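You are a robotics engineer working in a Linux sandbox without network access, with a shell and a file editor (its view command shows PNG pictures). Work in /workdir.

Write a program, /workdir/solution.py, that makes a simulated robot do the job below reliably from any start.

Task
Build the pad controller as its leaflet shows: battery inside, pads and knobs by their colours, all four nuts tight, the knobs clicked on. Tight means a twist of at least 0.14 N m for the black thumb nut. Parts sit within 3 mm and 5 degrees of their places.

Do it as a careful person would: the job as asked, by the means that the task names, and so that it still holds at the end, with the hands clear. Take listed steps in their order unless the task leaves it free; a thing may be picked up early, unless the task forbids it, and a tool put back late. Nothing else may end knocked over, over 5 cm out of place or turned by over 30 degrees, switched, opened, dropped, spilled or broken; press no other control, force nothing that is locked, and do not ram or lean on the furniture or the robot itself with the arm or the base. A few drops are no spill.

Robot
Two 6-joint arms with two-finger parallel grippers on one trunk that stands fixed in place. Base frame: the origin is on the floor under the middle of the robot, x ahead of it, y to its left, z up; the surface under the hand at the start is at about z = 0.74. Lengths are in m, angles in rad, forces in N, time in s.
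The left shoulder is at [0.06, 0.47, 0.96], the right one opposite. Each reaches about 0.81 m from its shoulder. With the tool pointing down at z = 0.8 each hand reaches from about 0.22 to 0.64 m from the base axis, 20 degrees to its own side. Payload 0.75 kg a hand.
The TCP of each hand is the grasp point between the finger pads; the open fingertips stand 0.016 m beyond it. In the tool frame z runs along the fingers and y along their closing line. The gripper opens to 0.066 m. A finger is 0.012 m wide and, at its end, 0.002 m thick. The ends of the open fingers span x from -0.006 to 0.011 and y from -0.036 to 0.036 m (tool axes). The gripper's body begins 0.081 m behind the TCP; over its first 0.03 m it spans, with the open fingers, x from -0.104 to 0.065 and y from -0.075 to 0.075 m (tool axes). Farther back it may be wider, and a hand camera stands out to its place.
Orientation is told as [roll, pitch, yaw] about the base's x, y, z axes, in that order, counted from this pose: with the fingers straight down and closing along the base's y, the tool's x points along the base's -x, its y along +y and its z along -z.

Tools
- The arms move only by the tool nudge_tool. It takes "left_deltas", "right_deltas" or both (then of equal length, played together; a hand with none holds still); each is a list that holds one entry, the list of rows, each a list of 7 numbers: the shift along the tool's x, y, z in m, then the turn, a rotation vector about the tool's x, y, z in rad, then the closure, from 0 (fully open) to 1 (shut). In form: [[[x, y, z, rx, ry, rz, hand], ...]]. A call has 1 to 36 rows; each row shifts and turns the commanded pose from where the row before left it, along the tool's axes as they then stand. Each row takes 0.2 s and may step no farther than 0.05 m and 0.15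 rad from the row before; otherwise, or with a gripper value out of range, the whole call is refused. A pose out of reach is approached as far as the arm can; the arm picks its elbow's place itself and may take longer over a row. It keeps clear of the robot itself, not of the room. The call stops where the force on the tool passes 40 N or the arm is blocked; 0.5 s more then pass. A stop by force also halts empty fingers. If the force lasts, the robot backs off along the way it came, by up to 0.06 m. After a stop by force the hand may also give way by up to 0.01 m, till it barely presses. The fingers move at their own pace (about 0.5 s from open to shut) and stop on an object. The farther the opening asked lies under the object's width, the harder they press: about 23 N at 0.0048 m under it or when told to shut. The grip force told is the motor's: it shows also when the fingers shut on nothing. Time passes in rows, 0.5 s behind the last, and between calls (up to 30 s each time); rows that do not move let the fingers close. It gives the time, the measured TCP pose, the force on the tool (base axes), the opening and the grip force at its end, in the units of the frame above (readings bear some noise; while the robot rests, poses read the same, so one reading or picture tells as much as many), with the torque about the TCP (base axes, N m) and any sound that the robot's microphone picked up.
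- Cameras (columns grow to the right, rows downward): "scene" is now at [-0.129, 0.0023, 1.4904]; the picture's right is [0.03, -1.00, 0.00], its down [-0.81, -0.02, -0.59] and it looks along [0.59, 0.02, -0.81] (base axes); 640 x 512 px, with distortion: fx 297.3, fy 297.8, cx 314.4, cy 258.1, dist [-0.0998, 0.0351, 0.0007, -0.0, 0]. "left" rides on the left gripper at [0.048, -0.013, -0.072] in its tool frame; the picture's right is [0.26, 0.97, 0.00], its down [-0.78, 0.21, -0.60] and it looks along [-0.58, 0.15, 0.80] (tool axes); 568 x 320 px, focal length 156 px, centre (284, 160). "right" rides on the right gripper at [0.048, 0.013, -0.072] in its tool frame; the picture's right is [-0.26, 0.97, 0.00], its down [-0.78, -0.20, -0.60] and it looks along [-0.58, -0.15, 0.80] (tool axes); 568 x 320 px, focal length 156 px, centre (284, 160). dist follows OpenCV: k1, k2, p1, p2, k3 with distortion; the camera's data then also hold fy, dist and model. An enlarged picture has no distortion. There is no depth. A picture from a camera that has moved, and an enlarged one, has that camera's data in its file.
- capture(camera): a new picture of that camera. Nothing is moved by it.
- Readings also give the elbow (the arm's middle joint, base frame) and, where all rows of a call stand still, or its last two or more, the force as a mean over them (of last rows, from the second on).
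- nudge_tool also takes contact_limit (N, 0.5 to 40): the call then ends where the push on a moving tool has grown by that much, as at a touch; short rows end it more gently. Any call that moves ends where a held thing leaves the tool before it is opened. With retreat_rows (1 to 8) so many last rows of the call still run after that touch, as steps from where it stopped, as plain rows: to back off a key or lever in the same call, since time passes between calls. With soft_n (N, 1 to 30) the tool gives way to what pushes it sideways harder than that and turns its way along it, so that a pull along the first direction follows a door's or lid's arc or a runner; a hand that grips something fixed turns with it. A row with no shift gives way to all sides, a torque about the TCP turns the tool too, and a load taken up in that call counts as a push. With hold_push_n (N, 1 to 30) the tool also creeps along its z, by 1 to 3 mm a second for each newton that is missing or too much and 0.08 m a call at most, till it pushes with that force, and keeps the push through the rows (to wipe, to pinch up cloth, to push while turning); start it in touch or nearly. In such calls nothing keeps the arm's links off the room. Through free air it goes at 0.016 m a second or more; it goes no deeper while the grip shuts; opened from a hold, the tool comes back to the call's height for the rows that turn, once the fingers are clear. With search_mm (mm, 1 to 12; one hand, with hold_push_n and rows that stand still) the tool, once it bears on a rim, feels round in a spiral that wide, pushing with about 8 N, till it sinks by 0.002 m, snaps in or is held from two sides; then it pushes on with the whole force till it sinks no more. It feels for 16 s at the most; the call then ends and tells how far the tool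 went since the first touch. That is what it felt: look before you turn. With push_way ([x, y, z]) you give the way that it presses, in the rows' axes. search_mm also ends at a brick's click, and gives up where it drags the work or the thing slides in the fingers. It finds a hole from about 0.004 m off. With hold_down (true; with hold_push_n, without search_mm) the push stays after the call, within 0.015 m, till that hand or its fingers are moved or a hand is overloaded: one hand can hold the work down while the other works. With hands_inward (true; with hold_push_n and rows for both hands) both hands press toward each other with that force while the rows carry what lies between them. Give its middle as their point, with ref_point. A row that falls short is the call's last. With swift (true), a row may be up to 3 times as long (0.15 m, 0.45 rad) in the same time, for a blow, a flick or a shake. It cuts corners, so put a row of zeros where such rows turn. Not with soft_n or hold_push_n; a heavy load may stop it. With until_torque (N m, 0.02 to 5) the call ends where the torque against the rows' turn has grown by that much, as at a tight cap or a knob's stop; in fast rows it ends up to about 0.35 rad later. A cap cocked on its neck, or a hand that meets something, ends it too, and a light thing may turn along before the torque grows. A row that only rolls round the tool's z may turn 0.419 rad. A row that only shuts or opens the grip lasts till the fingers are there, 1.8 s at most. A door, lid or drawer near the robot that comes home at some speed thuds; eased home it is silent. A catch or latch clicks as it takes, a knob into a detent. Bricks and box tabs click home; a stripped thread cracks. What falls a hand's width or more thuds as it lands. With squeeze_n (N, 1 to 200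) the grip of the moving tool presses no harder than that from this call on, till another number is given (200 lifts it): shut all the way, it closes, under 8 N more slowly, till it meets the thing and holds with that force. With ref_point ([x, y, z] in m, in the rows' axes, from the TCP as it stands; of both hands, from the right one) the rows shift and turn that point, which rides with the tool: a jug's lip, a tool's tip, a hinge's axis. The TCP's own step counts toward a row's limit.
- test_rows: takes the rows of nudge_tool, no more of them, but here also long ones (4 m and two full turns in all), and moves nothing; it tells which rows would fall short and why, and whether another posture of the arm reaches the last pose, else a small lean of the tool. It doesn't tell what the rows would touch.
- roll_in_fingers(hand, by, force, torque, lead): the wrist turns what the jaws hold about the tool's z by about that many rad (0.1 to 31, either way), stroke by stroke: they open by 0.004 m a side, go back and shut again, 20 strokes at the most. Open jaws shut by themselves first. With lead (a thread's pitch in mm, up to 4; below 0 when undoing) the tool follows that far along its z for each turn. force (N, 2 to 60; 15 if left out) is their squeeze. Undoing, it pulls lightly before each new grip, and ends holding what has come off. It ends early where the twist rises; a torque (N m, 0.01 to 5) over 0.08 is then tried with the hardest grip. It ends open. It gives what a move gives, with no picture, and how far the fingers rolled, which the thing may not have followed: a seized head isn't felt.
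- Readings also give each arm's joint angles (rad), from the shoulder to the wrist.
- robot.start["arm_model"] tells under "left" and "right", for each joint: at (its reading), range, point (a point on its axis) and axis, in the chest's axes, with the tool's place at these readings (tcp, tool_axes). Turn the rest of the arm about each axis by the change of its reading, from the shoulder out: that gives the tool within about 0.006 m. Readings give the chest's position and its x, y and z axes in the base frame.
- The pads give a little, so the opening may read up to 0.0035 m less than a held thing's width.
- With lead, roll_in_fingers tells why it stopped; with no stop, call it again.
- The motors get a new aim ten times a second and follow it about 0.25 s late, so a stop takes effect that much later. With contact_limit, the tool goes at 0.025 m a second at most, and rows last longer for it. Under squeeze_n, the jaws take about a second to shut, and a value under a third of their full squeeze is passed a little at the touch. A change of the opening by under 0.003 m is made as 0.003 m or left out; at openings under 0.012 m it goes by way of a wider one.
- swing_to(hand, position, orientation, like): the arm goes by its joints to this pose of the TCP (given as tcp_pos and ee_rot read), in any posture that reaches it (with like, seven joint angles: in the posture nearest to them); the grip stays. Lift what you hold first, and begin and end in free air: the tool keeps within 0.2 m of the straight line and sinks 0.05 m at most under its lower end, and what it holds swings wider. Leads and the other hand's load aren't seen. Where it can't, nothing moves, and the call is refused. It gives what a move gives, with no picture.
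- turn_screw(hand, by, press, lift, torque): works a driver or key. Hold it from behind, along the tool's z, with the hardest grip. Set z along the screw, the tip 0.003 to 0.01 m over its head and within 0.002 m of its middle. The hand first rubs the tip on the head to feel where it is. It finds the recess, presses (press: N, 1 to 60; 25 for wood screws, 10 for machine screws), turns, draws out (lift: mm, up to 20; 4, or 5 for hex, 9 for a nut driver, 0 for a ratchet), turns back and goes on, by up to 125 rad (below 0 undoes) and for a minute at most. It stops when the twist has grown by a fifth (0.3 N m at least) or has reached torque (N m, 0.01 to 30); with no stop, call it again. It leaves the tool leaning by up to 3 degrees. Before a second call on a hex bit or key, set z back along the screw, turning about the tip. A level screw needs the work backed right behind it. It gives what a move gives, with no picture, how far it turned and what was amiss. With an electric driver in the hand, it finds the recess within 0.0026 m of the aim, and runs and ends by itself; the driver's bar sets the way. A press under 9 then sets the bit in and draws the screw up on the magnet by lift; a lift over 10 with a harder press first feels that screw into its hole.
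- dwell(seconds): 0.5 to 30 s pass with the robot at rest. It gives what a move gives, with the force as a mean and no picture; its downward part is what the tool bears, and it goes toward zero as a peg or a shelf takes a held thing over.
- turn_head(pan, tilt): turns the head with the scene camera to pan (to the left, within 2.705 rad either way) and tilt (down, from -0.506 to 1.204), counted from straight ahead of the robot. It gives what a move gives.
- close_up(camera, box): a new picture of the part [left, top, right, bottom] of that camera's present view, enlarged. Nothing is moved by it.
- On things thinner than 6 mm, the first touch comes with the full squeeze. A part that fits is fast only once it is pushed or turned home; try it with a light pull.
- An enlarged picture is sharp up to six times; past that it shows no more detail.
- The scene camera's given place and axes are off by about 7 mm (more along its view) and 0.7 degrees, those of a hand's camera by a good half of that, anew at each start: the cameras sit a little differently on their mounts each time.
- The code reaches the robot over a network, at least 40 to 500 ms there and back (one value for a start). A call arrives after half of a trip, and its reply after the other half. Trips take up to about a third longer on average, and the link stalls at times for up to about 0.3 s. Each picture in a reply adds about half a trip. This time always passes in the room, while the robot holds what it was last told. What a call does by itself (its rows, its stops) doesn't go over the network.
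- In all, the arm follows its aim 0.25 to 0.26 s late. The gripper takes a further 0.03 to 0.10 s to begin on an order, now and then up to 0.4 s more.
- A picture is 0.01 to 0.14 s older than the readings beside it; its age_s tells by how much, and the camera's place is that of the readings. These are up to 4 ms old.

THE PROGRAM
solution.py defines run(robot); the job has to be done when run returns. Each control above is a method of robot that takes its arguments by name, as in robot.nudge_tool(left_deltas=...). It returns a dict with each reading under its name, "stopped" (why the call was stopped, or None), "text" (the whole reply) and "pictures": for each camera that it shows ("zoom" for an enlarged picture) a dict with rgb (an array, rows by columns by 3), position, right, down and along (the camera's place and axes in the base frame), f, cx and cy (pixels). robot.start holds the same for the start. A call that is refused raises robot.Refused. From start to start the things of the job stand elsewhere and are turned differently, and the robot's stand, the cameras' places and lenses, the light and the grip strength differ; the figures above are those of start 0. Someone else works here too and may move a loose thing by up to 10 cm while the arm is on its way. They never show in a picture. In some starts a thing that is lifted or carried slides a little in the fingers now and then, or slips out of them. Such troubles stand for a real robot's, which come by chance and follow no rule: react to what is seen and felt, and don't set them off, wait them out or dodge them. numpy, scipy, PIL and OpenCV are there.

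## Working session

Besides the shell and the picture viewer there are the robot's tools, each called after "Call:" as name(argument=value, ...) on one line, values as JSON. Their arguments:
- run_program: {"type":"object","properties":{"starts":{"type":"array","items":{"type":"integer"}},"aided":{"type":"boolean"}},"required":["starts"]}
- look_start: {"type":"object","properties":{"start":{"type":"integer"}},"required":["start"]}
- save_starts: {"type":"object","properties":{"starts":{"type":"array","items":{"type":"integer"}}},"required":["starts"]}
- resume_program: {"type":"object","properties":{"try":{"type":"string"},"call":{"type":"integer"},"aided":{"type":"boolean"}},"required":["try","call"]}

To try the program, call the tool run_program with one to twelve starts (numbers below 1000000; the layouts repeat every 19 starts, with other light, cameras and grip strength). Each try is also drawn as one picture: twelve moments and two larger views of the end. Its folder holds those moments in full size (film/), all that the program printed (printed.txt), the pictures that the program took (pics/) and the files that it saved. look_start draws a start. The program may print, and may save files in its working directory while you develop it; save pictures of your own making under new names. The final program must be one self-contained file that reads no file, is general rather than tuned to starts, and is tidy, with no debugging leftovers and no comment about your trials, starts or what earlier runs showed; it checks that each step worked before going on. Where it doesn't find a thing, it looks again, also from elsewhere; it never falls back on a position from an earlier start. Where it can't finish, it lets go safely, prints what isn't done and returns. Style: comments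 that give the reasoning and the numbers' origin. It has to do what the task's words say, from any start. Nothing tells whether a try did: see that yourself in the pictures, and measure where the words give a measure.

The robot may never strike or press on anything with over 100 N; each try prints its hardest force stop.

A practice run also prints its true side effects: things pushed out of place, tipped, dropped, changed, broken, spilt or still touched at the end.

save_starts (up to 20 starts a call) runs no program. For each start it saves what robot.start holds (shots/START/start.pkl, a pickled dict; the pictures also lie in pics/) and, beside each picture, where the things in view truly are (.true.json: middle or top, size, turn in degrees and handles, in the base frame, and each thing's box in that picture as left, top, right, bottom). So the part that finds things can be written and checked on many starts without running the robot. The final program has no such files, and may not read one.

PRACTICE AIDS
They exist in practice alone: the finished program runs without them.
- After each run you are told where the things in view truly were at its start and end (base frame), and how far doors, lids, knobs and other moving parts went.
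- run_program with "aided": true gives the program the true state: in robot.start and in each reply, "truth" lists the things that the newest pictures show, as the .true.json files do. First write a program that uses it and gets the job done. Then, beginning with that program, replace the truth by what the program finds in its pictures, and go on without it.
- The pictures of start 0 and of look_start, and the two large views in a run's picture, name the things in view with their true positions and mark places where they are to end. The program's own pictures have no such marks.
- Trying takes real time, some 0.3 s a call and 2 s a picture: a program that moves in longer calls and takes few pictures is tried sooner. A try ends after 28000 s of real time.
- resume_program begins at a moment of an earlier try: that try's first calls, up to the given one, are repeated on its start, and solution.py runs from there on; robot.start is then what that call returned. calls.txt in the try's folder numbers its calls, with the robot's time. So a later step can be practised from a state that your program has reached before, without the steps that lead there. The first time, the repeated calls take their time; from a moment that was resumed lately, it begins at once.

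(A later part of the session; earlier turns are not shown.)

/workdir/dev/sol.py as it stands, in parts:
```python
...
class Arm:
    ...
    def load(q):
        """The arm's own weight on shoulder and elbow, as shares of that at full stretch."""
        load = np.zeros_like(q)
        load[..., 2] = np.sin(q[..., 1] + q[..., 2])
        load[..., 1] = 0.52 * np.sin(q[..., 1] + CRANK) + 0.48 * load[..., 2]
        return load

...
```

Call:
run_program(starts=[240,243,245,251,252,253,254,255,256,257,258,259], aided=true)

```text
start 240: the program ran to its end; ended at 2105 s after 1733 calls; force stops 0; side effects: none; picture: runs/047_start240/film.png
truly, at the start (base frame, m): pad controller case middle [0.552, -0.002, 0.765], turned -90.0 degrees; block battery middle [0.357, 0.074, 0.748], turned -161.0 degrees; green circuit board middle [0.374, 0.375, 0.762], turned 87.0 degrees; red drum pad middle [0.462, 0.187, 0.747], turned 165.0 degrees; yellow drum pad middle [0.333, 0.242, 0.747], turned 81.0 degrees; blue drum pad middle [0.444, 0.235, 0.747], turned -84.0 degrees; blue drum pad middle [0.371, 0.188, 0.747], turned -163.0 degrees; red drum pad middle [0.315, 0.179, 0.747], turned 82.0 degrees; green drum pad middle [0.433, 0.05, 0.747], turned 21.0 degrees; white face plate middle [0.575, -0.257, 0.759], turned -95.0 degrees; black thumb nut middle [0.345, -0.122, 0.747], turned -49.0 degrees; black thumb nut middle [0.357, -0.019, 0.747], turned 73.0 degrees; black thumb nut middle [0.443, -0.161, 0.747], turned -22.0 degrees; black thumb nut middle [0.397, -0.239, 0.747], turned -83.0 degrees; small orange knob middle [0.431, -0.03, 0.748], turned -65.0 degrees; small black knob middle [0.361, -0.335, 0.748], turned -145.0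 degrees
truly, at the end (base frame, m): pad controller case middle [0.357, -0.037, 0.765], turned -82.0 degrees; block battery middle [0.356, -0.037, 0.755], turned -82.0 degrees; green circuit board middle [0.357, -0.037, 0.779], turned -82.0 degrees; red drum pad middle [0.351, 0.017, 0.777], turned 97.0 degrees; yellow drum pad middle [0.318, -0.061, 0.777], turned -82.0 degrees; green drum pad middle [0.361, -0.054, 0.777], turned 98.0 degrees; blue drum pad middle [0.308, 0.011, 0.777], turned -82.0 degrees; blue drum pad middle [0.366, -0.09, 0.777], turned -82.0 degrees; red drum pad middle [0.313, -0.024, 0.777], turned 97.0 degrees; yellow drum pad middle [0.356, -0.019, 0.777], turned 98.0 degrees; green drum pad middle [0.323, -0.096, 0.777], turned 99.0 degrees; white face plate middle [0.357, -0.037, 0.778], turned -82.0 degrees; black thumb nut middle [0.312, -0.13, 0.786], turned -26.0 degrees; black thumb nut middle [0.402, 0.056, 0.786], turned 113.0 degrees; black thumb nut middle [0.288, 0.04, 0.786], turned -9.0 degrees; black thumb nut middle [0.427, -0.114, 0.786], turned 7.0 degrees
Trouble: the fingers closed to 0 mm on the plate.
Trouble: the nut has come off.
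Trouble: the fingers closed to 0 mm on the nut.
Trouble: the nut is not where it was.
Trouble: the nut is not at its place.
Trouble: the orange knob is not at its place.
The pad controller is built.
calls 1733 pics 428 real 2351 cpu 130

start 243: the program ran to its end; ended at 2087 s after 1575 calls; force stops 0; side effects: none; picture: runs/047_start243/film.png
truly, at the start (base frame, m): pad controller case middle [0.494, 0.006, 0.765], turned 2.0 degrees; block battery middle [0.347, -0.094, 0.748], turned -98.0 degrees; green circuit board middle [0.517, 0.316, 0.751], turned 64.0 degrees; red drum pad middle [0.445, 0.156, 0.747], turned -168.0 degrees; yellow drum pad middle [0.321, -0.021, 0.747], turned -113.0 degrees; green drum pad middle [0.333, 0.266, 0.747], turned 44.0 degrees; blue drum pad middle [0.373, 0.203, 0.747], turned 177.0 degrees; blue drum pad middle [0.323, 0.112, 0.747], turned -66.0 degrees; red drum pad middle [0.32, 0.198, 0.747], turned -112.0 degrees; yellow drum pad middle [0.388, 0.251, 0.747], turned -90.0 degrees; green drum pad middle [0.32, 0.05, 0.747], turned -134.0 degrees; white face plate middle [0.575, -0.285, 0.759], turned -77.0 degrees; black thumb nut middle [0.505, -0.138, 0.747], turned -96.0 degrees; black thumb nut middle [0.442, -0.104, 0.747], turned -48.0 degrees; black thumb nut middle [0.418, -0.163, 0.747], turned 65.0 degrees; black thumb nut middle [0.317, -0.273, 0.747], turned -96.0 degrees
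truly, at the end (base frame, m): pad controller case middle [0.37, -0.021, 0.765], turned 100.0 degrees; block battery middle [0.371, -0.02, 0.756], turned 100.0 degrees; green circuit board middle [0.371, -0.022, 0.779], turned 100.0 degrees; red drum pad middle [0.378, -0.075, 0.777], turned 100.0 degrees; yellow drum pad middle [0.372, -0.04, 0.777], turned -170.0 degrees; green drum pad middle [0.403, 0.038, 0.777], turned -170.0 degrees; blue drum pad middle [0.359, 0.032, 0.777], turned -170.0 degrees; blue drum pad middle [0.422, -0.068, 0.777], turned 9.0 degrees; red drum pad middle [0.415, -0.033, 0.777], turned 100.0 degrees; yellow drum pad middle [0.408, 0.003, 0.777], turned -171.0 degrees; green drum pad middle [0.365, -0.004, 0.777], turned -170.0 degrees; white face plate middle [0.37, -0.021, 0.778], turned 100.0 degrees; black thumb nut middle [0.298, 0.054, 0.786], turned -115.0 degrees; black thumb nut middle [0.413, 0.074, 0.786], turned -162.0 degrees; black thumb nut middle [0.442, -0.096, 0.786], turned 45.0 degrees; black thumb nut middle [0.328, -0.116, 0.786], turned 30.0 degrees
Trouble: the nut is not where it was.
Trouble: the nut is not at its place.
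Trouble: the purple knob is not at its place.
The pad controller is built.
calls 1575 pics 379 real 2271 cpu 124

start 245: the program ran to its end; ended at 2384 s after 1550 calls; force stops 0; side effects: none; picture: runs/047_start245/film.png
truly, at the start (base frame, m): pad controller case middle [0.553, 0.072, 0.765], turned 13.0 degrees; block battery middle [0.406, 0.092, 0.748], turned 83.0 degrees; green circuit board middle [0.496, 0.324, 0.768], turned 155.0 degrees; red drum pad middle [0.449, 0.257, 0.747], turned 150.0 degrees; yellow drum pad middle [0.323, 0.125, 0.747], turned 88.0 degrees; green drum pad middle [0.308, 0.378, 0.747], turned 75.0 degrees; blue drum pad middle [0.397, 0.313, 0.747], turned -93.0 degrees; blue drum pad middle [0.328, 0.207, 0.747], turned -139.0 degrees; red drum pad middle [0.301, 0.31, 0.747], turned -119.0 degrees; green drum pad middle [0.387, 0.173, 0.747], turned -112.0 degrees; white face plate middle [0.549, -0.239, 0.759], turned -93.0 degrees; black thumb nut middle [0.503, -0.069, 0.747], turned -69.0 degrees; black thumb nut middle [0.393, -0.052, 0.747], turned -59.0 degrees; black thumb nut middle [0.39, -0.17, 0.747], turned 123.0 degrees; black thumb nut middle [0.392, -0.246, 0.747], turned -177.0 degrees; small orange knob middle [0.308, 0.006, 0.748], turned -148.0 degrees
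truly, at the end (base frame, m): pad controller case middle [0.345, -0.02, 0.765], turned -89.0 degrees; block battery middle [0.344, -0.02, 0.755], turned -90.0 degrees; green circuit board middle [0.345, -0.02, 0.779], turned -89.0 degrees; red drum pad middle [0.303, -0.002, 0.777], turned 91.0 degrees; yellow drum pad middle [0.304, -0.038, 0.777], turned 90.0 degrees; green drum pad middle [0.347, -0.038, 0.777], turned 179.0 degrees; blue drum pad middle [0.303, 0.033, 0.777], turned -89.0 degrees; blue drum pad middle [0.348, -0.074, 0.777], turned -91.0 degrees; red drum pad middle [0.347, 0.034, 0.777], turned 1.0 degrees; yellow drum pad middle [0.347, -0.002, 0.777], turned 0.0 degrees; green drum pad middle [0.304, -0.074, 0.777], turned -89.0 degrees; white face plate middle [0.345, -0.02, 0.778], turned -90.0 degrees; black thumb nut middle [0.286, 0.066, 0.786], turned -26.0 degrees; black thumb nut middle [0.404, -0.105, 0.786], turned -72.0 degrees; black thumb nut middle [0.402, 0.067, 0.786], turned -47.0 degrees; black thumb nut middle [0.288, -0.106, 0.786], turned 154.0 degrees
Trouble: the green pad is not at its place.
Trouble: the nut is not at its place.
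The pad controller is built.
calls 1550 pics 353 real 2559 cpu 82

start 251: the program ran to its end; ended at 2274 s after 1910 calls; force stops 0; side effects: none; picture: runs/047_start251/film.png
truly, at the start (base frame, m): pad controller case middle [0.64, -0.105, 0.765], turned -90.0 degrees; block battery middle [0.508, -0.144, 0.748], turned 33.0 degrees; green circuit board middle [0.702, 0.161, 0.767], turned 98.0 degrees; red drum pad middle [0.458, -0.007, 0.747], turned -81.0 degrees; yellow drum pad middle [0.503, 0.077, 0.747], turned 22.0 degrees; green drum pad middle [0.405, 0.273, 0.747], turned 88.0 degrees; blue drum pad middle [0.474, 0.137, 0.747], turned -69.0 degrees; blue drum pad middle [0.406, 0.015, 0.747], turned -9.0 degrees; red drum pad middle [0.399, 0.129, 0.747], turned 74.0 degrees; yellow drum pad middle [0.413, 0.206, 0.747], turned 57.0 degrees; green drum pad middle [0.584, 0.074, 0.747], turned -12.0 degrees; white face plate middle [0.631, -0.352, 0.759], turned -90.0 degrees; black thumb nut middle [0.537, -0.072, 0.747], turned 5.0 degrees; black thumb nut middle [0.493, -0.211, 0.747], turned 86.0 degrees; black thumb nut middle [0.462, -0.284, 0.747], turned -149.0 degrees; black thumb nut middle [0.502, -0.338, 0.747], turned 170.0 degrees
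truly, at the end (base frame, m): pad controller case middle [0.43, -0.006, 0.765], turned 91.0 degrees; green circuit board middle [0.43, -0.006, 0.779], turned 91.0 degrees; red drum pad middle [0.429, -0.059, 0.777], turned -179.0 degrees; yellow drum pad middle [0.428, -0.023, 0.777], turned 1.0 degrees; green drum pad middle [0.471, 0.049, 0.777], turned -179.0 degrees; blue drum pad middle [0.473, -0.058, 0.777], turned -89.0 degrees; blue drum pad middle [0.427, 0.048, 0.777], turned 2.0 degrees; red drum pad middle [0.472, -0.022, 0.777], turned 91.0 degrees; yellow drum pad middle [0.472, 0.014, 0.777], turned 1.0 degrees; green drum pad middle [0.428, 0.012, 0.777], turned -89.0 degrees; white face plate middle [0.429, -0.006, 0.778], turned 92.0 degrees; black thumb nut middle [0.49, -0.09, 0.786], turned 38.0 degrees; black thumb nut middle [0.486, 0.082, 0.786], turned -95.0 degrees; black thumb nut middle [0.37, 0.079, 0.786], turned -5.0 degrees; black thumb nut middle [0.374, -0.093, 0.786], turned -173.0 degrees; small orange knob middle [0.386, -0.064, 0.788], turned 93.0 degrees
Trouble: the case is not where it was.
Trouble: the nut is not at its place.
Trouble: the nut has come off.
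Trouble: the orange knob is not where it was.
The pad controller is built.
calls 1910 pics 440 real 2471 cpu 145

start 252: the program ran to its end; ended at 2150 s after 1716 calls; force stops 0; side effects: none; picture: runs/047_start252/film.png
truly, at the start (base frame, m): pad controller case middle [0.565, 0.09, 0.765], turned 97.0 degrees; block battery middle [0.303, 0.082, 0.748], turned -126.0 degrees; green circuit board middle [0.343, 0.38, 0.761], turned -106.0 degrees; red drum pad middle [0.372, 0.18, 0.747], turned 108.0 degrees; yellow drum pad middle [0.306, 0.156, 0.747], turned 147.0 degrees; green drum pad middle [0.387, 0.279, 0.747], turned 129.0 degrees; blue drum pad middle [0.446, 0.215, 0.747], turned 43.0 degrees; blue drum pad middle [0.324, 0.222, 0.747], turned -169.0 degrees; red drum pad middle [0.425, 0.372, 0.747], turned -114.0 degrees; yellow drum pad middle [0.328, 0.275, 0.748], turned -146.0 degrees; green drum pad middle [0.444, 0.088, 0.747], turned 38.0 degrees; white face plate middle [0.558, -0.164, 0.759], turned -91.0 degrees; black thumb nut middle [0.42, -0.04, 0.747], turned 160.0 degrees; black thumb nut middle [0.399, 0.024, 0.747], turned -111.0 degrees; black thumb nut middle [0.416, -0.174, 0.747], turned 51.0 degrees; black thumb nut middle [0.339, -0.232, 0.747], turned 106.0 degrees
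truly, at the end (base frame, m): pad controller case middle [0.347, -0.033, 0.765], turned 88.0 degrees; block battery middle [0.346, -0.032, 0.756], turned 88.0 degrees; green circuit board middle [0.348, -0.032, 0.779], turned 88.0 degrees; red drum pad middle [0.344, -0.086, 0.777], turned 178.0 degrees; yellow drum pad middle [0.345, -0.05, 0.777], turned -2.0 degrees; green drum pad middle [0.391, 0.02, 0.777], turned 176.0 degrees; blue drum pad middle [0.388, -0.087, 0.777], turned 88.0 degrees; blue drum pad middle [0.347, 0.021, 0.777], turned -92.0 degrees; red drum pad middle [0.389, -0.052, 0.777], turned -92.0 degrees; yellow drum pad middle [0.391, -0.016, 0.777], turned -2.0 degrees; green drum pad middle [0.346, -0.014, 0.777], turned 88.0 degrees; white face plate middle [0.347, -0.032, 0.778], turned 88.0 degrees; black thumb nut middle [0.287, -0.117, 0.786], turned 29.0 degrees; black thumb nut middle [0.402, -0.121, 0.786], turned 148.0 degrees; black thumb nut middle [0.292, 0.055, 0.786], turned 49.0 degrees; black thumb nut middle [0.407, 0.051, 0.786], turned 23.0 degrees
Trouble: the nut is not at its place.
Trouble: the nut is not at its place.
Trouble: the purple knob is not at its place.
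The pad controller is built.
calls 1716 pics 398 real 2371 cpu 97

start 253: the program ran to its end; ended at 2026 s after 1701 calls; force stops 2, the hardest at 42 N; side effects: none; picture: runs/047_start253/film.png
truly, at the start (base frame, m): pad controller case middle [0.563, 0.018, 0.765], turned 91.0 degrees; block battery middle [0.443, -0.016, 0.748], turned 52.0 degrees; green circuit board middle [0.475, 0.272, 0.768], turned 162.0 degrees; red drum pad middle [0.305, 0.075, 0.747], turned -95.0 degrees; yellow drum pad middle [0.349, 0.026, 0.747], turned 92.0 degrees; green drum pad middle [0.3, 0.339, 0.747], turned -78.0 degrees; blue drum pad middle [0.389, 0.23, 0.747], turned -80.0 degrees; blue drum pad middle [0.285, 0.18, 0.747], turned -114.0 degrees; red drum pad middle [0.309, 0.258, 0.747], turned -77.0 degrees; green drum pad middle [0.452, 0.144, 0.747], turned -11.0 degrees; white face plate middle [0.562, -0.281, 0.759], turned -92.0 degrees; black thumb nut middle [0.4, -0.09, 0.747], turned -58.0 degrees; black thumb nut middle [0.552, -0.125, 0.747], turned -28.0 degrees; black thumb nut middle [0.459, -0.336, 0.747], turned -5.0 degrees; black thumb nut middle [0.375, -0.3, 0.747], turned -12.0 degrees; small orange knob middle [0.401, -0.223, 0.748], turned 115.0 degrees
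truly, at the end (base frame, m): pad controller case middle [0.351, -0.028, 0.765], turned 90.0 degrees; block battery middle [0.352, -0.028, 0.756], turned 91.0 degrees; green circuit board middle [0.351, -0.028, 0.779], turned 90.0 degrees; red drum pad middle [0.35, -0.083, 0.777], turned 0.0 degrees; yellow drum pad middle [0.35, -0.047, 0.777], turned 90.0 degrees; green drum pad middle [0.393, 0.026, 0.777], turned 0.0 degrees; blue drum pad middle [0.349, 0.026, 0.777], turned -89.0 degrees; blue drum pad middle [0.394, -0.082, 0.777], turned 90.0 degrees; red drum pad middle [0.394, -0.046, 0.777], turned 0.0 degrees; yellow drum pad middle [0.393, -0.01, 0.777], turned -180.0 degrees; green drum pad middle [0.349, -0.011, 0.777], turned 0.0 degrees; white face plate middle [0.351, -0.028, 0.778], turned 91.0 degrees; black thumb nut middle [0.293, 0.057, 0.786], turned 58.0 degrees; black thumb nut middle [0.409, 0.058, 0.786], turned -11.0 degrees; black thumb nut middle [0.294, -0.115, 0.786], turned 68.0 degrees; black thumb nut middle [0.41, -0.114, 0.786], turned -26.0 degrees
Trouble: the nut is not at its place.
Trouble: the nut is not at its place.
Trouble: the orange knob is not at its place.
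Trouble: the left arm stopped in row 1 (left hand): the force on the tool passed its limit at 40 N (the readings are from after the stop).
Trouble: the left arm stopped in row 1 (left hand): the force on the tool passed its limit at 42 N (the readings are from after the stop).
Trouble: the fingers closed to 0 mm on the orange knob.
The pad controller is built.
calls 1701 pics 397 real 2294 cpu 120

start 254: the program ran to its end; ended at 2093 s after 1710 calls; force stops 0; side effects: none; picture: runs/047_start254/film.png
truly, at the start (base frame, m): pad controller case middle [0.563, -0.101, 0.765], turned 90.0 degrees; block battery middle [0.4, -0.072, 0.748], turned -173.0 degrees; green circuit board middle [0.525, 0.221, 0.765], turned -13.0 degrees; red drum pad middle [0.441, 0.073, 0.747], turned -177.0 degrees; yellow drum pad middle [0.388, 0.016, 0.747], turned -80.0 degrees; green drum pad middle [0.373, 0.09, 0.747], turned 38.0 degrees; blue drum pad middle [0.368, 0.162, 0.747], turned -69.0 degrees; blue drum pad middle [0.315, -0.021, 0.747], turned 6.0 degrees; red drum pad middle [0.306, 0.217, 0.747], turned 14.0 degrees; green drum pad middle [0.454, 0.024, 0.747], turned 72.0 degrees; white face plate middle [0.595, -0.358, 0.759], turned -86.0 degrees; black thumb nut middle [0.411, -0.158, 0.747], turned -3.0 degrees; black thumb nut middle [0.382, -0.23, 0.747], turned 48.0 degrees; black thumb nut middle [0.393, -0.31, 0.747], turned -57.0 degrees; black thumb nut middle [0.485, -0.409, 0.747], turned 62.0 degrees; small orange knob middle [0.323, -0.077, 0.748], turned 37.0 degrees
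truly, at the end (base frame, m): pad controller case middle [0.361, 0.0, 0.765], turned 93.0 degrees; block battery middle [0.362, -0.001, 0.756], turned 92.0 degrees; green circuit board middle [0.361, -0.001, 0.779], turned 93.0 degrees; red drum pad middle [0.403, -0.017, 0.777], turned 93.0 degrees; yellow drum pad middle [0.36, -0.019, 0.777], turned 3.0 degrees; green drum pad middle [0.4, 0.055, 0.777], turned 93.0 degrees; blue drum pad middle [0.356, 0.053, 0.777], turned 3.0 degrees; blue drum pad middle [0.406, -0.052, 0.777], turned -87.0 degrees; red drum pad middle [0.361, -0.055, 0.777], turned 93.0 degrees; yellow drum pad middle [0.402, 0.019, 0.777], turned -177.0 degrees; green drum pad middle [0.358, 0.017, 0.777], turned 93.0 degrees; white face plate middle [0.362, 0.0, 0.778], turned 93.0 degrees; black thumb nut middle [0.3, 0.083, 0.786], turned -33.0 degrees; black thumb nut middle [0.416, 0.088, 0.786], turned 76.0 degrees; black thumb nut middle [0.307, -0.089, 0.786], turned -56.0 degrees; black thumb nut middle [0.423, -0.083, 0.786], turned 62.0 degrees
Trouble: the battery is not where it was.
Trouble: the nut is not at its place.
Trouble: the nut is not at its place.
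Trouble: the black knob is not at its place.
The pad controller is built.
calls 1710 pics 398 real 2243 cpu 100

start 255: the program ran to its end; ended at 1886 s after 1306 calls; force stops 0; side effects: none; picture: runs/047_start255/film.png
truly, at the start (base frame, m): pad controller case middle [0.615, -0.068, 0.765], turned -75.0 degrees; block battery middle [0.465, -0.092, 0.748], turned 89.0 degrees; green circuit board middle [0.517, 0.274, 0.761], turned 176.0 degrees; red drum pad middle [0.485, 0.132, 0.747], turned 12.0 degrees; yellow drum pad middle [0.384, 0.0, 0.747], turned -91.0 degrees; green drum pad middle [0.372, 0.173, 0.747], turned -108.0 degrees; blue drum pad middle [0.421, 0.051, 0.747], turned -43.0 degrees; blue drum pad middle [0.332, 0.024, 0.747], turned 152.0 degrees; red drum pad middle [0.436, 0.13, 0.747], turned -66.0 degrees; green drum pad middle [0.486, 0.008, 0.747], turned 178.0 degrees; white face plate middle [0.624, -0.311, 0.759], turned -79.0 degrees; black thumb nut middle [0.458, -0.15, 0.747], turned 99.0 degrees; black thumb nut middle [0.408, -0.143, 0.747], turned 99.0 degrees; black thumb nut middle [0.458, -0.201, 0.747], turned -1.0 degrees; black thumb nut middle [0.485, -0.37, 0.747], turned 67.0 degrees; small orange knob middle [0.326, -0.175, 0.748], turned -92.0 degrees
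truly, at the end (base frame, m): pad controller case middle [0.398, -0.006, 0.765], turned 93.0 degrees; block battery middle [0.399, -0.007, 0.756], turned 93.0 degrees; green circuit board middle [0.399, -0.006, 0.779], turned 93.0 degrees; red drum pad middle [0.441, -0.022, 0.777], turned 3.0 degrees; yellow drum pad middle [0.398, -0.024, 0.777], turned -87.0 degrees; green drum pad middle [0.439, 0.049, 0.777], turned -87.0 degrees; blue drum pad middle [0.394, 0.047, 0.777], turned -87.0 degrees; blue drum pad middle [0.443, -0.058, 0.777], turned -87.0 degrees; red drum pad middle [0.399, -0.06, 0.777], turned 2.0 degrees; yellow drum pad middle [0.44, 0.014, 0.777], turned -178.0 degrees; green drum pad middle [0.396, 0.011, 0.777], turned -177.0 degrees; white face plate middle [0.399, -0.005, 0.778], turned 93.0 degrees; black thumb nut middle [0.158, 0.057, 0.056], turned 15.0 degrees; black thumb nut middle [0.452, 0.083, 0.786], turned 28.0 degrees; black thumb nut middle [0.336, 0.077, 0.786], turned -10.0 degrees; black thumb nut middle [0.46, -0.089, 0.786], turned 74.0 degrees
Trouble: the fingers closed to 0 mm on the plate.
Trouble: the nut is not at its place.
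Trouble: no nut is to be seen.
Trouble: no nut is to be seen.
Not done: nut, orange knob, black knob, purple knob, black knob, orange knob
calls 1306 pics 337 real 2141 cpu 426

start 256: the program ran to its end; ended at 2614 s after 1835 calls; force stops 0; side effects: none; picture: runs/047_start256/film.png
truly, at the start (base frame, m): pad controller case middle [0.597, 0.053, 0.765], turned 77.0 degrees; block battery middle [0.396, 0.095, 0.748], turned 79.0 degrees; green circuit board middle [0.511, 0.376, 0.768], turned 84.0 degrees; red drum pad middle [0.381, 0.167, 0.747], turned -96.0 degrees; yellow drum pad middle [0.332, 0.115, 0.747], turned -110.0 degrees; green drum pad middle [0.333, 0.372, 0.747], turned 89.0 degrees; blue drum pad middle [0.438, 0.297, 0.747], turned -68.0 degrees; blue drum pad middle [0.418, 0.231, 0.747], turned -69.0 degrees; red drum pad middle [0.355, 0.259, 0.747], turned -108.0 degrees; green drum pad middle [0.508, 0.234, 0.747], turned -113.0 degrees; white face plate middle [0.621, -0.221, 0.759], turned -72.0 degrees; black thumb nut middle [0.463, -0.02, 0.747], turned 145.0 degrees; black thumb nut middle [0.441, 0.037, 0.747], turned 64.0 degrees; black thumb nut middle [0.39, -0.044, 0.747], turned 108.0 degrees; black thumb nut middle [0.467, -0.188, 0.747], turned -4.0 degrees; small orange knob middle [0.441, 0.126, 0.748], turned -47.0 degrees
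truly, at the end (base frame, m): pad controller case middle [0.386, -0.052, 0.765], turned 86.0 degrees; block battery middle [0.386, -0.052, 0.756], turned 86.0 degrees; green circuit board middle [0.385, -0.052, 0.779], turned 86.0 degrees; red drum pad middle [0.38, -0.105, 0.777], turned 86.0 degrees; yellow drum pad middle [0.382, -0.07, 0.777], turned -93.0 degrees; green drum pad middle [0.431, -0.001, 0.777], turned 175.0 degrees; blue drum pad middle [0.387, 0.002, 0.777], turned -94.0 degrees; blue drum pad middle [0.424, -0.108, 0.777], turned -6.0 degrees; red drum pad middle [0.426, -0.073, 0.777], turned -94.0 degrees; yellow drum pad middle [0.428, -0.037, 0.777], turned -94.0 degrees; green drum pad middle [0.385, -0.034, 0.777], turned -94.0 degrees; white face plate middle [0.385, -0.052, 0.778], turned 86.0 degrees; black thumb nut middle [0.438, -0.142, 0.786], turned 135.0 degrees; black thumb nut middle [0.322, -0.134, 0.786], turned -17.0 degrees; black thumb nut middle [0.449, 0.03, 0.786], turned 29.0 degrees; black thumb nut middle [0.334, 0.038, 0.786], turned -124.0 degrees
Trouble: the left arm stopped in row 7 (left hand): the arm was blocked.
Trouble: the left arm stopped in row 3 (left hand): the arm was blocked.
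Trouble: the left arm stopped in row 4 (left hand): the arm was blocked.
Trouble: the left arm stopped in row 3 (left hand): the arm was blocked.
Trouble: the left arm stopped in row 4 (left hand): the arm was blocked.
Trouble: the left arm stopped in row 3 (left hand): the arm was blocked.
Trouble: the left arm stopped in row 5 (left hand): the arm was blocked.
Trouble: the nut is not at its place.
Trouble: the nut is not at its place.
The pad controller is built.
calls 1835 pics 427 real 2861 cpu 141

start 257: the program ran to its end; ended at 2462 s after 1819 calls; force stops 0; side effects: none; picture: runs/047_start257/film.png
truly, at the start (base frame, m): pad controller case middle [0.54, -0.005, 0.765], turned -90.0 degrees; block battery middle [0.403, 0.014, 0.748], turned 25.0 degrees; green circuit board middle [0.458, 0.227, 0.768], turned -179.0 degrees; red drum pad middle [0.345, 0.186, 0.747], turned -63.0 degrees; yellow drum pad middle [0.355, 0.123, 0.747], turned 61.0 degrees; green drum pad middle [0.291, 0.323, 0.747], turned 44.0 degrees; blue drum pad middle [0.289, 0.129, 0.747], turned -88.0 degrees; red drum pad middle [0.298, 0.266, 0.747], turned 140.0 degrees; yellow drum pad middle [0.363, 0.348, 0.747], turned -48.0 degrees; white face plate middle [0.564, -0.244, 0.759], turned -99.0 degrees; black thumb nut middle [0.364, -0.095, 0.747], turned 5.0 degrees; black thumb nut middle [0.367, -0.054, 0.747], turned 91.0 degrees; black thumb nut middle [0.359, -0.163, 0.747], turned 132.0 degrees; black thumb nut middle [0.392, -0.208, 0.747], turned -51.0 degrees; small orange knob middle [0.335, 0.023, 0.748], turned 71.0 degrees; small black knob middle [0.322, -0.272, 0.748], turned 100.0 degrees
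truly, at the end (base frame, m): pad controller case middle [0.333, -0.026, 0.765], turned -89.0 degrees; block battery middle [0.332, -0.026, 0.756], turned -89.0 degrees; green circuit board middle [0.333, -0.025, 0.779], turned -90.0 degrees; red drum pad middle [0.291, -0.008, 0.777], turned -90.0 degrees; yellow drum pad middle [0.291, -0.044, 0.777], turned 0.0 degrees; green drum pad middle [0.335, -0.043, 0.777], turned -180.0 degrees; blue drum pad middle [0.291, 0.029, 0.777], turned -90.0 degrees; blue drum pad middle [0.335, -0.079, 0.777], turned 1.0 degrees; red drum pad middle [0.335, 0.029, 0.777], turned -90.0 degrees; yellow drum pad middle [0.335, -0.007, 0.777], turned 90.0 degrees; green drum pad middle [0.291, -0.08, 0.777], turned -180.0 degrees; white face plate middle [0.333, -0.026, 0.778], turned -90.0 degrees; black thumb nut middle [0.391, 0.061, 0.786], turned -19.0 degrees; black thumb nut middle [0.276, -0.112, 0.786], turned 75.0 degrees; black thumb nut middle [0.392, -0.111, 0.786], turned 115.0 degrees; black thumb nut middle [0.275, 0.06, 0.786], turned -53.0 degrees
Trouble: the right arm stopped in row 14 (right hand): the held thing left the tool.
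Trouble: the nut is not at its place.
Trouble: the nut is not at its place.
Trouble: the nut is not where it was.
Trouble: the orange knob is not at its place.
The pad controller is built.
calls 1819 pics 414 real 2711 cpu 99

start 258: the program ran to its end; ended at 2285 s after 1823 calls; force stops 0; side effects: none; picture: runs/047_start258/film.png
truly, at the start (base frame, m): pad controller case middle [0.572, -0.047, 0.765], turned 2.0 degrees; block battery middle [0.419, 0.005, 0.748], turned 72.0 degrees; green circuit board middle [0.514, 0.222, 0.762], turned -77.0 degrees; red drum pad middle [0.477, 0.076, 0.747], turned -90.0 degrees; yellow drum pad middle [0.354, 0.033, 0.747], turned -37.0 degrees; green drum pad middle [0.351, 0.295, 0.747], turned -148.0 degrees; blue drum pad middle [0.538, 0.102, 0.747], turned 23.0 degrees; blue drum pad middle [0.302, 0.248, 0.747], turned -91.0 degrees; red drum pad middle [0.337, 0.165, 0.747], turned -92.0 degrees; yellow drum pad middle [0.39, 0.238, 0.747], turned 120.0 degrees; green drum pad middle [0.345, 0.093, 0.747], turned -110.0 degrees; white face plate middle [0.546, -0.246, 0.759], turned -93.0 degrees; black thumb nut middle [0.384, -0.082, 0.747], turned 2.0 degrees; black thumb nut middle [0.425, -0.108, 0.747], turned 4.0 degrees; black thumb nut middle [0.384, -0.182, 0.747], turned 103.0 degrees; black thumb nut middle [0.33, -0.257, 0.747], turned -135.0 degrees
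truly, at the end (base frame, m): pad controller case middle [0.338, 0.038, 0.765], turned 88.0 degrees; block battery middle [0.338, 0.038, 0.755], turned 87.0 degrees; green circuit board middle [0.337, 0.038, 0.779], turned 88.0 degrees; red drum pad middle [0.334, -0.015, 0.777], turned -92.0 degrees; yellow drum pad middle [0.335, 0.021, 0.777], turned -2.0 degrees; green drum pad middle [0.336, 0.056, 0.777], turned 178.0 degrees; blue drum pad middle [0.378, -0.017, 0.777], turned -2.0 degrees; blue drum pad middle [0.337, 0.092, 0.777], turned -93.0 degrees; red drum pad middle [0.379, 0.019, 0.777], turned 177.0 degrees; yellow drum pad middle [0.38, 0.055, 0.777], turned 88.0 degrees; green drum pad middle [0.382, 0.091, 0.777], turned -2.0 degrees; white face plate middle [0.337, 0.038, 0.778], turned 88.0 degrees; black thumb nut middle [0.399, 0.122, 0.786], turned 60.0 degrees; black thumb nut middle [0.283, 0.126, 0.786], turned -34.0 degrees; black thumb nut middle [0.392, -0.05, 0.786], turned 84.0 degrees; black thumb nut middle [0.276, -0.046, 0.786], turned 95.0 degrees
Trouble: the nut is not at its place.
Trouble: the nut is not at its place.
Trouble: the orange knob is not at its place.
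The pad controller is built.
calls 1823 pics 419 real 2477 cpu 129

start 259: the program ran to its end; ended at 1965 s after 1720 calls; force stops 0; side effects: none; picture: runs/047_start259/film.png
truly, at the start (base frame, m): pad controller case middle [0.552, -0.002, 0.765], turned -90.0 degrees; block battery middle [0.357, 0.074, 0.748], turned -161.0 degrees; green circuit board middle [0.374, 0.375, 0.762], turned 87.0 degrees; red drum pad middle [0.462, 0.187, 0.747], turned 165.0 degrees; yellow drum pad middle [0.334, 0.242, 0.747], turned 81.0 degrees; blue drum pad middle [0.444, 0.235, 0.747], turned -84.0 degrees; blue drum pad middle [0.371, 0.187, 0.747], turned -163.0 degrees; red drum pad middle [0.315, 0.178, 0.747], turned 82.0 degrees; green drum pad middle [0.433, 0.05, 0.747], turned 21.0 degrees; white face plate middle [0.575, -0.258, 0.759], turned -95.0 degrees; black thumb nut middle [0.345, -0.123, 0.747], turned -49.0 degrees; black thumb nut middle [0.357, -0.019, 0.747], turned 73.0 degrees; black thumb nut middle [0.443, -0.161, 0.747], turned -22.0 degrees; black thumb nut middle [0.397, -0.239, 0.747], turned -83.0 degrees; small orange knob middle [0.431, -0.03, 0.748], turned -65.0 degrees; small black knob middle [0.361, -0.335, 0.748], turned -145.0 degrees
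truly, at the end (base frame, m): pad controller case middle [0.365, 0.005, 0.765], turned -177.0 degrees; block battery middle [0.365, 0.005, 0.756], turned -177.0 degrees; green circuit board middle [0.365, 0.005, 0.779], turned -177.0 degrees; red drum pad middle [0.42, 0.006, 0.777], turned 93.0 degrees; yellow drum pad middle [0.384, 0.004, 0.777], turned 3.0 degrees; green drum pad middle [0.31, 0.044, 0.777], turned 93.0 degrees; blue drum pad middle [0.417, 0.05, 0.777], turned -87.0 degrees; blue drum pad middle [0.312, 0.001, 0.777], turned -177.0 degrees; red drum pad middle [0.382, 0.048, 0.777], turned 93.0 degrees; yellow drum pad middle [0.346, 0.046, 0.777], turned 3.0 degrees; green drum pad middle [0.348, 0.003, 0.777], turned 3.0 degrees; white face plate middle [0.365, 0.004, 0.778], turned -177.0 degrees; black thumb nut middle [0.276, 0.058, 0.786], turned 38.0 degrees; black thumb nut middle [0.447, 0.067, 0.786], turned 33.0 degrees; black thumb nut middle [0.453, -0.049, 0.786], turned -33.0 degrees; black thumb nut middle [0.282, -0.058, 0.786], turned -120.0 degrees
Trouble: the red pad is not where it was.
Trouble: the right arm stopped in row 2 (right hand): the held thing left the tool.
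Trouble: the right arm stopped in row 14 (right hand): the held thing left the tool.
Trouble: the fingers closed to 0 mm on the plate.
Trouble: the nut is not at its place.
Trouble: the nut is not at its place.
The pad controller is built.
calls 1720 pics 402 real 2210 cpu 103
```

```bash
cd /workdir && for s in 253 256 251 240 259; do cp -r runs/047_start$s keep/ 2>/dev/null; done; ls keep/047_start256/pics | wc -l; python dev/judge.py 047 2>&1 | cut -c1-200 | tail -14
```

```text
860
047_start240 batt 1.4/0/0 dz-0.6  boar 0.4/0/0  pad 1.0/0/1  plat 0.1/0/0  nut 0.7/0/0  knob 0.8/0/0
047_start243 batt 1.2/1/0 dz0.4  boar 1.5/0/0  pad 1.8/0/1  plat 0.1/0/0  nut 0.9/0/0
047_start245 batt 1.3/0/1 dz-0.6  boar 0.4/0/0  pad 1.0/0/2  plat 0.1/0/1  nut 1.2/0/0  knob 0.2/0/0
047_start251 batt 1.9/0/0 dz0.4  boar 0.4/0/0  pad 1.3/0/1  plat 1.0/0/1  nut 1.2/0/0
047_start252 batt 1.2/0/0 dz0.4  boar 1.5/0/0  pad 1.7/0/2  plat 1.0/0/0  nut 1.0/0/0
047_start253 batt 1.2/0/1 dz0.4  boar 0.4/0/0  pad 1.4/0/1  plat 0.1/0/1  nut 1.5/0/0  knob 1.0/0/0
047_start254 batt 1.9/0/1 dz0.4  boar 1.1/0/0  pad 1.5/0/0  plat 1.0/0/0  nut 1.9/0/0  knob 0.6/0/0
047_start255 batt 1.9/0/0 dz0.4  boar 1.1/0/0  pad 2.2/0/1  plat 1.4/0/0  nut 751.9/90/0  knob 119.7/0/0
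047_start256 batt 0.7/0/0 dz0.4  boar 1.1/0/0  pad 1.2/0/2  plat 1.0/0/0  nut 1.0/0/0  knob 1.2/0/0
047_start257 batt 1.2/0/0 dz0.4  boar 1.1/0/1  pad 2.0/0/1  plat 0.1/0/1  nut 1.9/0/0  knob 1.0/0/0
047_start258 batt 0.8/0/1 dz-0.6  boar 1.1/0/0  pad 1.0/0/1  plat 1.0/0/0  nut 1.1/0/0
047_start259 batt 0.7/0/0 dz0.4  boar 0.4/0/0  pad 1.3/0/0  plat 1.0/0/0  nut 1.2/0/0  knob 0.8/0/0
```

```bash
cd /workdir && n=$(grep -n '!! nudge' runs/047_start256/trace.txt | head -1 | cut -d: -f1); sed -n "$((n-12)),$((n+110))p" runs/047_start256/trace.txt | grep -v "fit#\|= None  $\|> survey\|> look_round\|survey  =\|TROUBLE" | cut -c1-210 | head -50
```

```text
 171    293   settle (592.1 155.0 58.3 y-12.8 t28.0) 1.80 = 1.11  [2 calls] 
 173    295   settle (592.1 155.0 40.3 y-12.8 t28.0) 1.20 = 0.99  [2 calls] 
 175    298   fingers_to 0 = None gap 2.6 tool(591.9 154.9 36.7 y-12.7 t28.1)  
 177    299   sight_load left = None held tip-in-part [98.6 22.2 21. ] up-in-tool [-27.5  -1.4] gap 2.6 true-est [1.3 0.2 0.4] y77.0 t2  
 179    301   sight_load left = None held tip-in-part [98.5 22.2 21. ] up-in-tool [-27.5  -2.2] gap 2.9 true-est [ 1.9  0.5 -0.3] y77.0 t3  
 179    301 > set_down left (375.0 -50.0 0.0 y90.0 t0.0)
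 180    304   !! nudge_tool stopped in row 7 (left hand): the arm was blocked; the commanded pose is now the measured one {}
 180    304 > let_go 
 181    306   > set_down left (595.6 52.9 0.3 y77.2 t0.2)
 183    308     sight_load left = None held tip-in-part [98.4 22.4 21.1] up-in-tool [-24.6  -3.2] gap 2.9 true-est [ 1.6  0.4 -0.4] y77.0 t4  
 184    310     settle (592.9 155.5 41.3 y-12.4 t24.9) 2.00 = 1.49   
 187    314     lower left (592.9 155.5 37.3 y-12.4 t24.9) = 1.07 F[ 1.6 -1.  -1.9] tool(595.0 154.2 38.4 y-12.4 t25.6) [3 calls] 
 189    316     fingers_to 14.20 = None gap 14.2 tool(595.6 154.1 38.8 y-11.4 t25.7)  
 191    319     fingers_to 66.00 = None gap 66.1 tool(599.7 152.2 86.6 y-10.2 t26.8)  
 192    319     sight left case(595.6 52.9 0.3 y77.2 t0.2) = None (599.1 52.0 -0.2 y77.5 t0.2) true-est [ 0.8 -0.1 -0.4] y77.0 t0  
 199    324 STEP 0 slot battery [0.6 0. ]
 199    324 working_place  = (375.0 -50.0 0.0 y90.0 t0.0)   [1.4 cpu]
 199    324 next_move case(598.8 51.2 0.5 y77.5 t0.1) (375.0 -50.0 0.0 y90.0 t0.0) False = move left c3.1 lean-28 at[98.6 22.1 20.3] gy-90 ->(375.0 -50.0 0.0 y90.0 t0.0) True   [1.7 cpu]
 199    324 > pick case(598.8 51.2 0.5 y77.5 t0.1) move left c3.1 lean-28 at[98.6 22.1 20.3] gy-90 ->(375.0 -50.0 0.0 y90.0 t0.0)
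 201    338   sight left case(598.8 51.2 0.5 y77.5 t0.1) = None (600.0 50.7 1.9 y77.3 t0.5) true-est [ 0.2  1.1 -2.5] y77.0 t0  
 202    340   settle (595.9 152.9 59.6 y-12.6 t28.5) 1.80 = 1.62   
 203    342   settle (595.9 152.9 41.6 y-12.6 t28.5) 1.20 = 0.31   
 205    344   fingers_to 0 = None gap 2.6 tool(594.6 153.8 35.8 y-12.4 t28.0)  
 207    345   sight_load left = None held tip-in-part [98.5 22.5 19.8] up-in-tool [-27.4  -1.5] gap 2.6 true-est [ 1.1 -0.2  0.3] y77.0 t2  
 209    348   sight_load left = None held tip-in-part [98.5 22.5 19.9] up-in-tool [-27.5  -2.2] gap 2.9 true-est [ 1.3 -0.3 -0.4] y77.0 t3  
 211    350   sight_load left = None held tip-in-part [98.5 22.4 19.8] up-in-tool [-27.5  -2.4] gap 2.9 true-est [1.5 0.2 0. ] y78.0 t3  
 212    352   !! nudge_tool stopped in row 3 (left hand): the arm was blocked; the commanded pose is now the measured one {}
 212    352 > let_go 
 213    354   > set_down left (600.0 50.7 1.9 y77.3 t0.5)
 214    355     !! nudge_tool stopped in row 4 (left hand): the arm was blocked; the commanded pose is now the measured one {}
 214    355 > let_go 
 215    357   > set_down left (600.0 50.7 1.9 y77.3 t0.5)
 217    359     sight_load left = None held tip-in-part [98.4 22.5 20. ] up-in-tool [-27.4  -3.7] gap 3.2 true-est [ 1.7  0.3 -0.3] y77.0 t2  
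 218    361     settle (595.9 153.7 41.2 y-12.4 t28.2) 2.00 = 1.58   
 221    365     lower left (595.9 153.7 37.2 y-12.4 t28.2) = 0.15 F[-0.2  1.  -2.3] tool(595.6 153.4 37.4 y-12.5 t28.1) [3 calls] 
 223    367     fingers_to 14.20 = None gap 14.2 tool(595.2 153.5 36.6 y-11.6 t28.1)  
 225    370     fingers_to 66.00 = None gap 66.1 tool(597.1 151.3 83.0 y-10.8 t29.0)  
 226    370     sight left case(600.0 50.7 1.9 y77.3 t0.5) = None (598.9 51.1 -0.3 y77.4 t0.2) true-est [ 1.  -0.1 -0.3] y77.0 t0  
 233    375 STEP 0 slot battery [0.6 0. ]
 233    375 working_place  = (385.0 -50.0 0.0 y90.0 t0.0)   [1.6 cpu]
 233    375 next_move case(599.3 50.0 0.5 y77.4 t0.1) (385.0 -50.0 0.0 y90.0 t0.0) False = move left c3.2 lean-28 at[98.6 22.1 20.3] gy-90 ->(385.0 -50.0 0.0 y90.0 t0.0) True   [1.9 cpu]
 233    375 > pick case(599.3 50.0 0.5 y77.4 t0.1) move left c3.2 lean-28 at[98.6 22.1 20.3] gy-90 ->(385.0 -50.0 0.0 y90.0 t0.0)
 235    389   sight left case(599.3 50.0 0.5 y77.4 t0.1) = None (598.9 50.8 0.5 y77.3 t0.1) true-est [ 1.1  0.2 -1.1] y77.0 t0  
 237    392   settle (595.2 152.8 58.6 y-12.7 t28.1) 1.80 = 1.78  [2 calls] 
 240    396   settle (595.2 152.8 40.6 y-12.7 t28.1) 1.20 = 0.71  [3 calls] 
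 243    400   fingers_to 0 = None gap 2.6 tool(595.1 152.8 36.7 y-12.7 t28.5)  
 245    401   sight_load left = None held tip-in-part [98.5 22.1 20.8] up-in-tool [-27.8  -1.4] gap 2.6 true-est [ 1.  -0.3 -0.2] y77.0 t2  
 247    403   sight_load left = None held tip-in-part [98.5 22.2 20.9] up-in-tool [-27.8  -2.2] gap 2.9 true-est [ 2.   0.3 -0.4] y77.0 t3  
 249    406   sight_load left = None held tip-in-part [98.5 22.2 20.8] up-in-tool [-27.8  -2.4] gap 2.9 true-est [ 2.3 -0.3  0.2] y77.0 t4  
 250    408   !! nudge_tool stopped in row 3 (left hand): the arm was blocked; the commanded pose is now the measured one {}
```

```bash
cd /workdir && n=$(grep -n '!! nudge' runs/047_start256/trace.txt | sed -n 4p | cut -d: -f1); sed -n "$((n)),$((n+190))p" runs/047_start256/trace.txt | grep "!! \|> pick\|> set_down\|STEP\|sight_load left" | cut -c1-190 | head -40; cat > /tmp/l.py <<'E'
import sys,pickle; sys.path.insert(0,'dev')
import numpy as np
np.set_printoptions(precision=3,suppress=True,linewidth=200)
f=open('runs/047_start256/log.pkl','rb'); L=[]
while True:
    try: L.append(pickle.load(f))
    except EOFError: break
print(len(L), type(L[0]))
if len(L)==1: L=L[0]
e=L[180]; print(type(e), [ (k if not isinstance(k,dict) else list(k)) if not isinstance(k,str) else k[:60] for k in e] if not isinstance(e,dict) else list(e))
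E
python /tmp/l.py | cut -c1-900
```

```text
 250    408   !! nudge_tool stopped in row 3 (left hand): the arm was blocked; the commanded pose is now the measured one {}
 251    409   > set_down left (598.9 50.8 0.5 y77.3 t0.1)
 252    411     !! nudge_tool stopped in row 4 (left hand): the arm was blocked; the commanded pose is now the measured one {}
 253    412   > set_down left (598.9 50.8 0.5 y77.3 t0.1)
 255    415     sight_load left = None held tip-in-part [98.4 22.3 21. ] up-in-tool [-27.7  -3.6] gap 3.2 true-est [ 1.8 -0.1 -0.8] y77.0 t1  
 271    431 STEP 0 slot battery [0.6 0. ]
 271    431 > pick case(599.9 49.4 -0.2 y77.6 t0.0) move left c3.3 lean-28 at[98.6 22.1 20.3] gy-90 ->(385.0 -50.0 0.0 y90.0 t0.0)
 279    452   sight_load left = None held tip-in-part [98.5 21.7 20.5] up-in-tool [-27.9  -1.7] gap 2.6 true-est [ 1.7 -0.3  0.1] y77.0 t3  
 281    454   sight_load left = None held tip-in-part [98.5 21.8 20.6] up-in-tool [-27.9  -2.2] gap 2.9 true-est [1.6 0.1 0.2] y77.0 t4  
 283    456   sight_load left = None held tip-in-part [98.5 21.7 20.5] up-in-tool [-28.   -2.4] gap 2.9 true-est [1.3 0.4 0. ] y77.0 t4  
 284    459   !! nudge_tool stopped in row 3 (left hand): the arm was blocked; the commanded pose is now the measured one {}
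 285    460   > set_down left (599.4 50.1 0.7 y77.6 t0.1)
 286    462     !! nudge_tool stopped in row 5 (left hand): the arm was blocked; the commanded pose is now the measured one {}
 287    463   > set_down left (599.4 50.1 0.7 y77.6 t0.1)
 289    466     sight_load left = None held tip-in-part [98.4 21.9 20.7] up-in-tool [-27.8  -3.8] gap 3.2 true-est [ 1.4 -0.3 -0.4] y78.0 t2  
 305    482 STEP 0 slot battery [0.6 0. ]
 305    482 > pick case(601.0 49.6 -0.2 y77.8 t0.0) move left c3.3 lean-28 at[98.6 22.1 20.3] gy-90 ->(385.0 -50.0 0.0 y90.0 t0.0)
 319    510   sight_load left = None held tip-in-part [98.5 20.4 21.5] up-in-tool [-27.8  -2.2] gap 2.9 true-est [ 1.3 -0.3 -0.3] y76.0 t3  
 321    512   sight_load left = None held tip-in-part [98.5 20.6 21.5] up-in-tool [-27.7  -2.4] gap 2.9 true-est [ 1.3 -0.2  0.9] y78.0 t3  
 321    512 > set_down left (385.0 -50.0 0.0 y90.0 t0.0)
 323    520   sight_load left = None held tip-in-part [98.4 20.6 21.5] up-in-tool [-27.7  -2.8] gap 2.9 true-est [ 1.  -0.2 -0.3] y90.0 t1  
 339    536 > pick battery(395.5 93.7 -0.1 y79.8 t0.0) move left c1.1 lean20 at[-1.4  0.   7.7] gy0 ->(386.0 -50.7 7.5 y90.7 t0.1)
 347    555   sight_load left = None held tip-in-part [-1.2 -0.   7.1] up-in-tool [19.9 -0.3] gap 25.2 true-est [ 0.9  1.2 -0.2] y80.0 t1  
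 350    559   sight_load left = None held tip-in-part [-1.1 -0.1  7.2] up-in-tool [19.6 -0.2] gap 25.2 true-est [ 0.1  0.9 -0.7] y90.0 t1  
 395    611 STEP 1 slot board [0. 0.]
 397    625 > pick board(509.6 375.6 18.2 y83.8 t3.2) move left c0.8 lean10 at[-0.7 45.   3.5] gy0 ->(385.8 -51.2 28.5 y90.7 t0.1)
 406    638   sight_load left = None held tip-in-part [-1.6 44.9  4.1] up-in-tool [10.2 -0. ] gap 12.2 true-est [ 1.6  1.  -0.4] y84.0 t3  
 409    644   sight_load left = None held tip-in-part [-1.6 44.9  4.2] up-in-tool [10.2 -0. ] gap 12.2 true-est [ 0.7  0.1 -0.3] y90.0 t1  
1835 <class 'tuple'>
<class 'tuple'> [181, 'nudge_tool', ['left_deltas'], ['stopped', 'text', 'time', 'left_tcp_pos', 'left_ee_rot', 'left_contact_force', 'left_torque', 'left_finger_gap', 'left_grip_force', 'left_joint angles', 'left_elbow', 'right_tcp_pos', 'right_ee_rot', 'right_contact_force', 'right_torque', 'right_finger_gap', 'right_grip_force', 'right_joint angles', 'right_elbow', "left joints allow a turn about the tool's z of", 'chest position', 'chest axes', 'head pan, tilt', 'stops so far', 'truth', 'pictures'], 0.9537632465362549]
```

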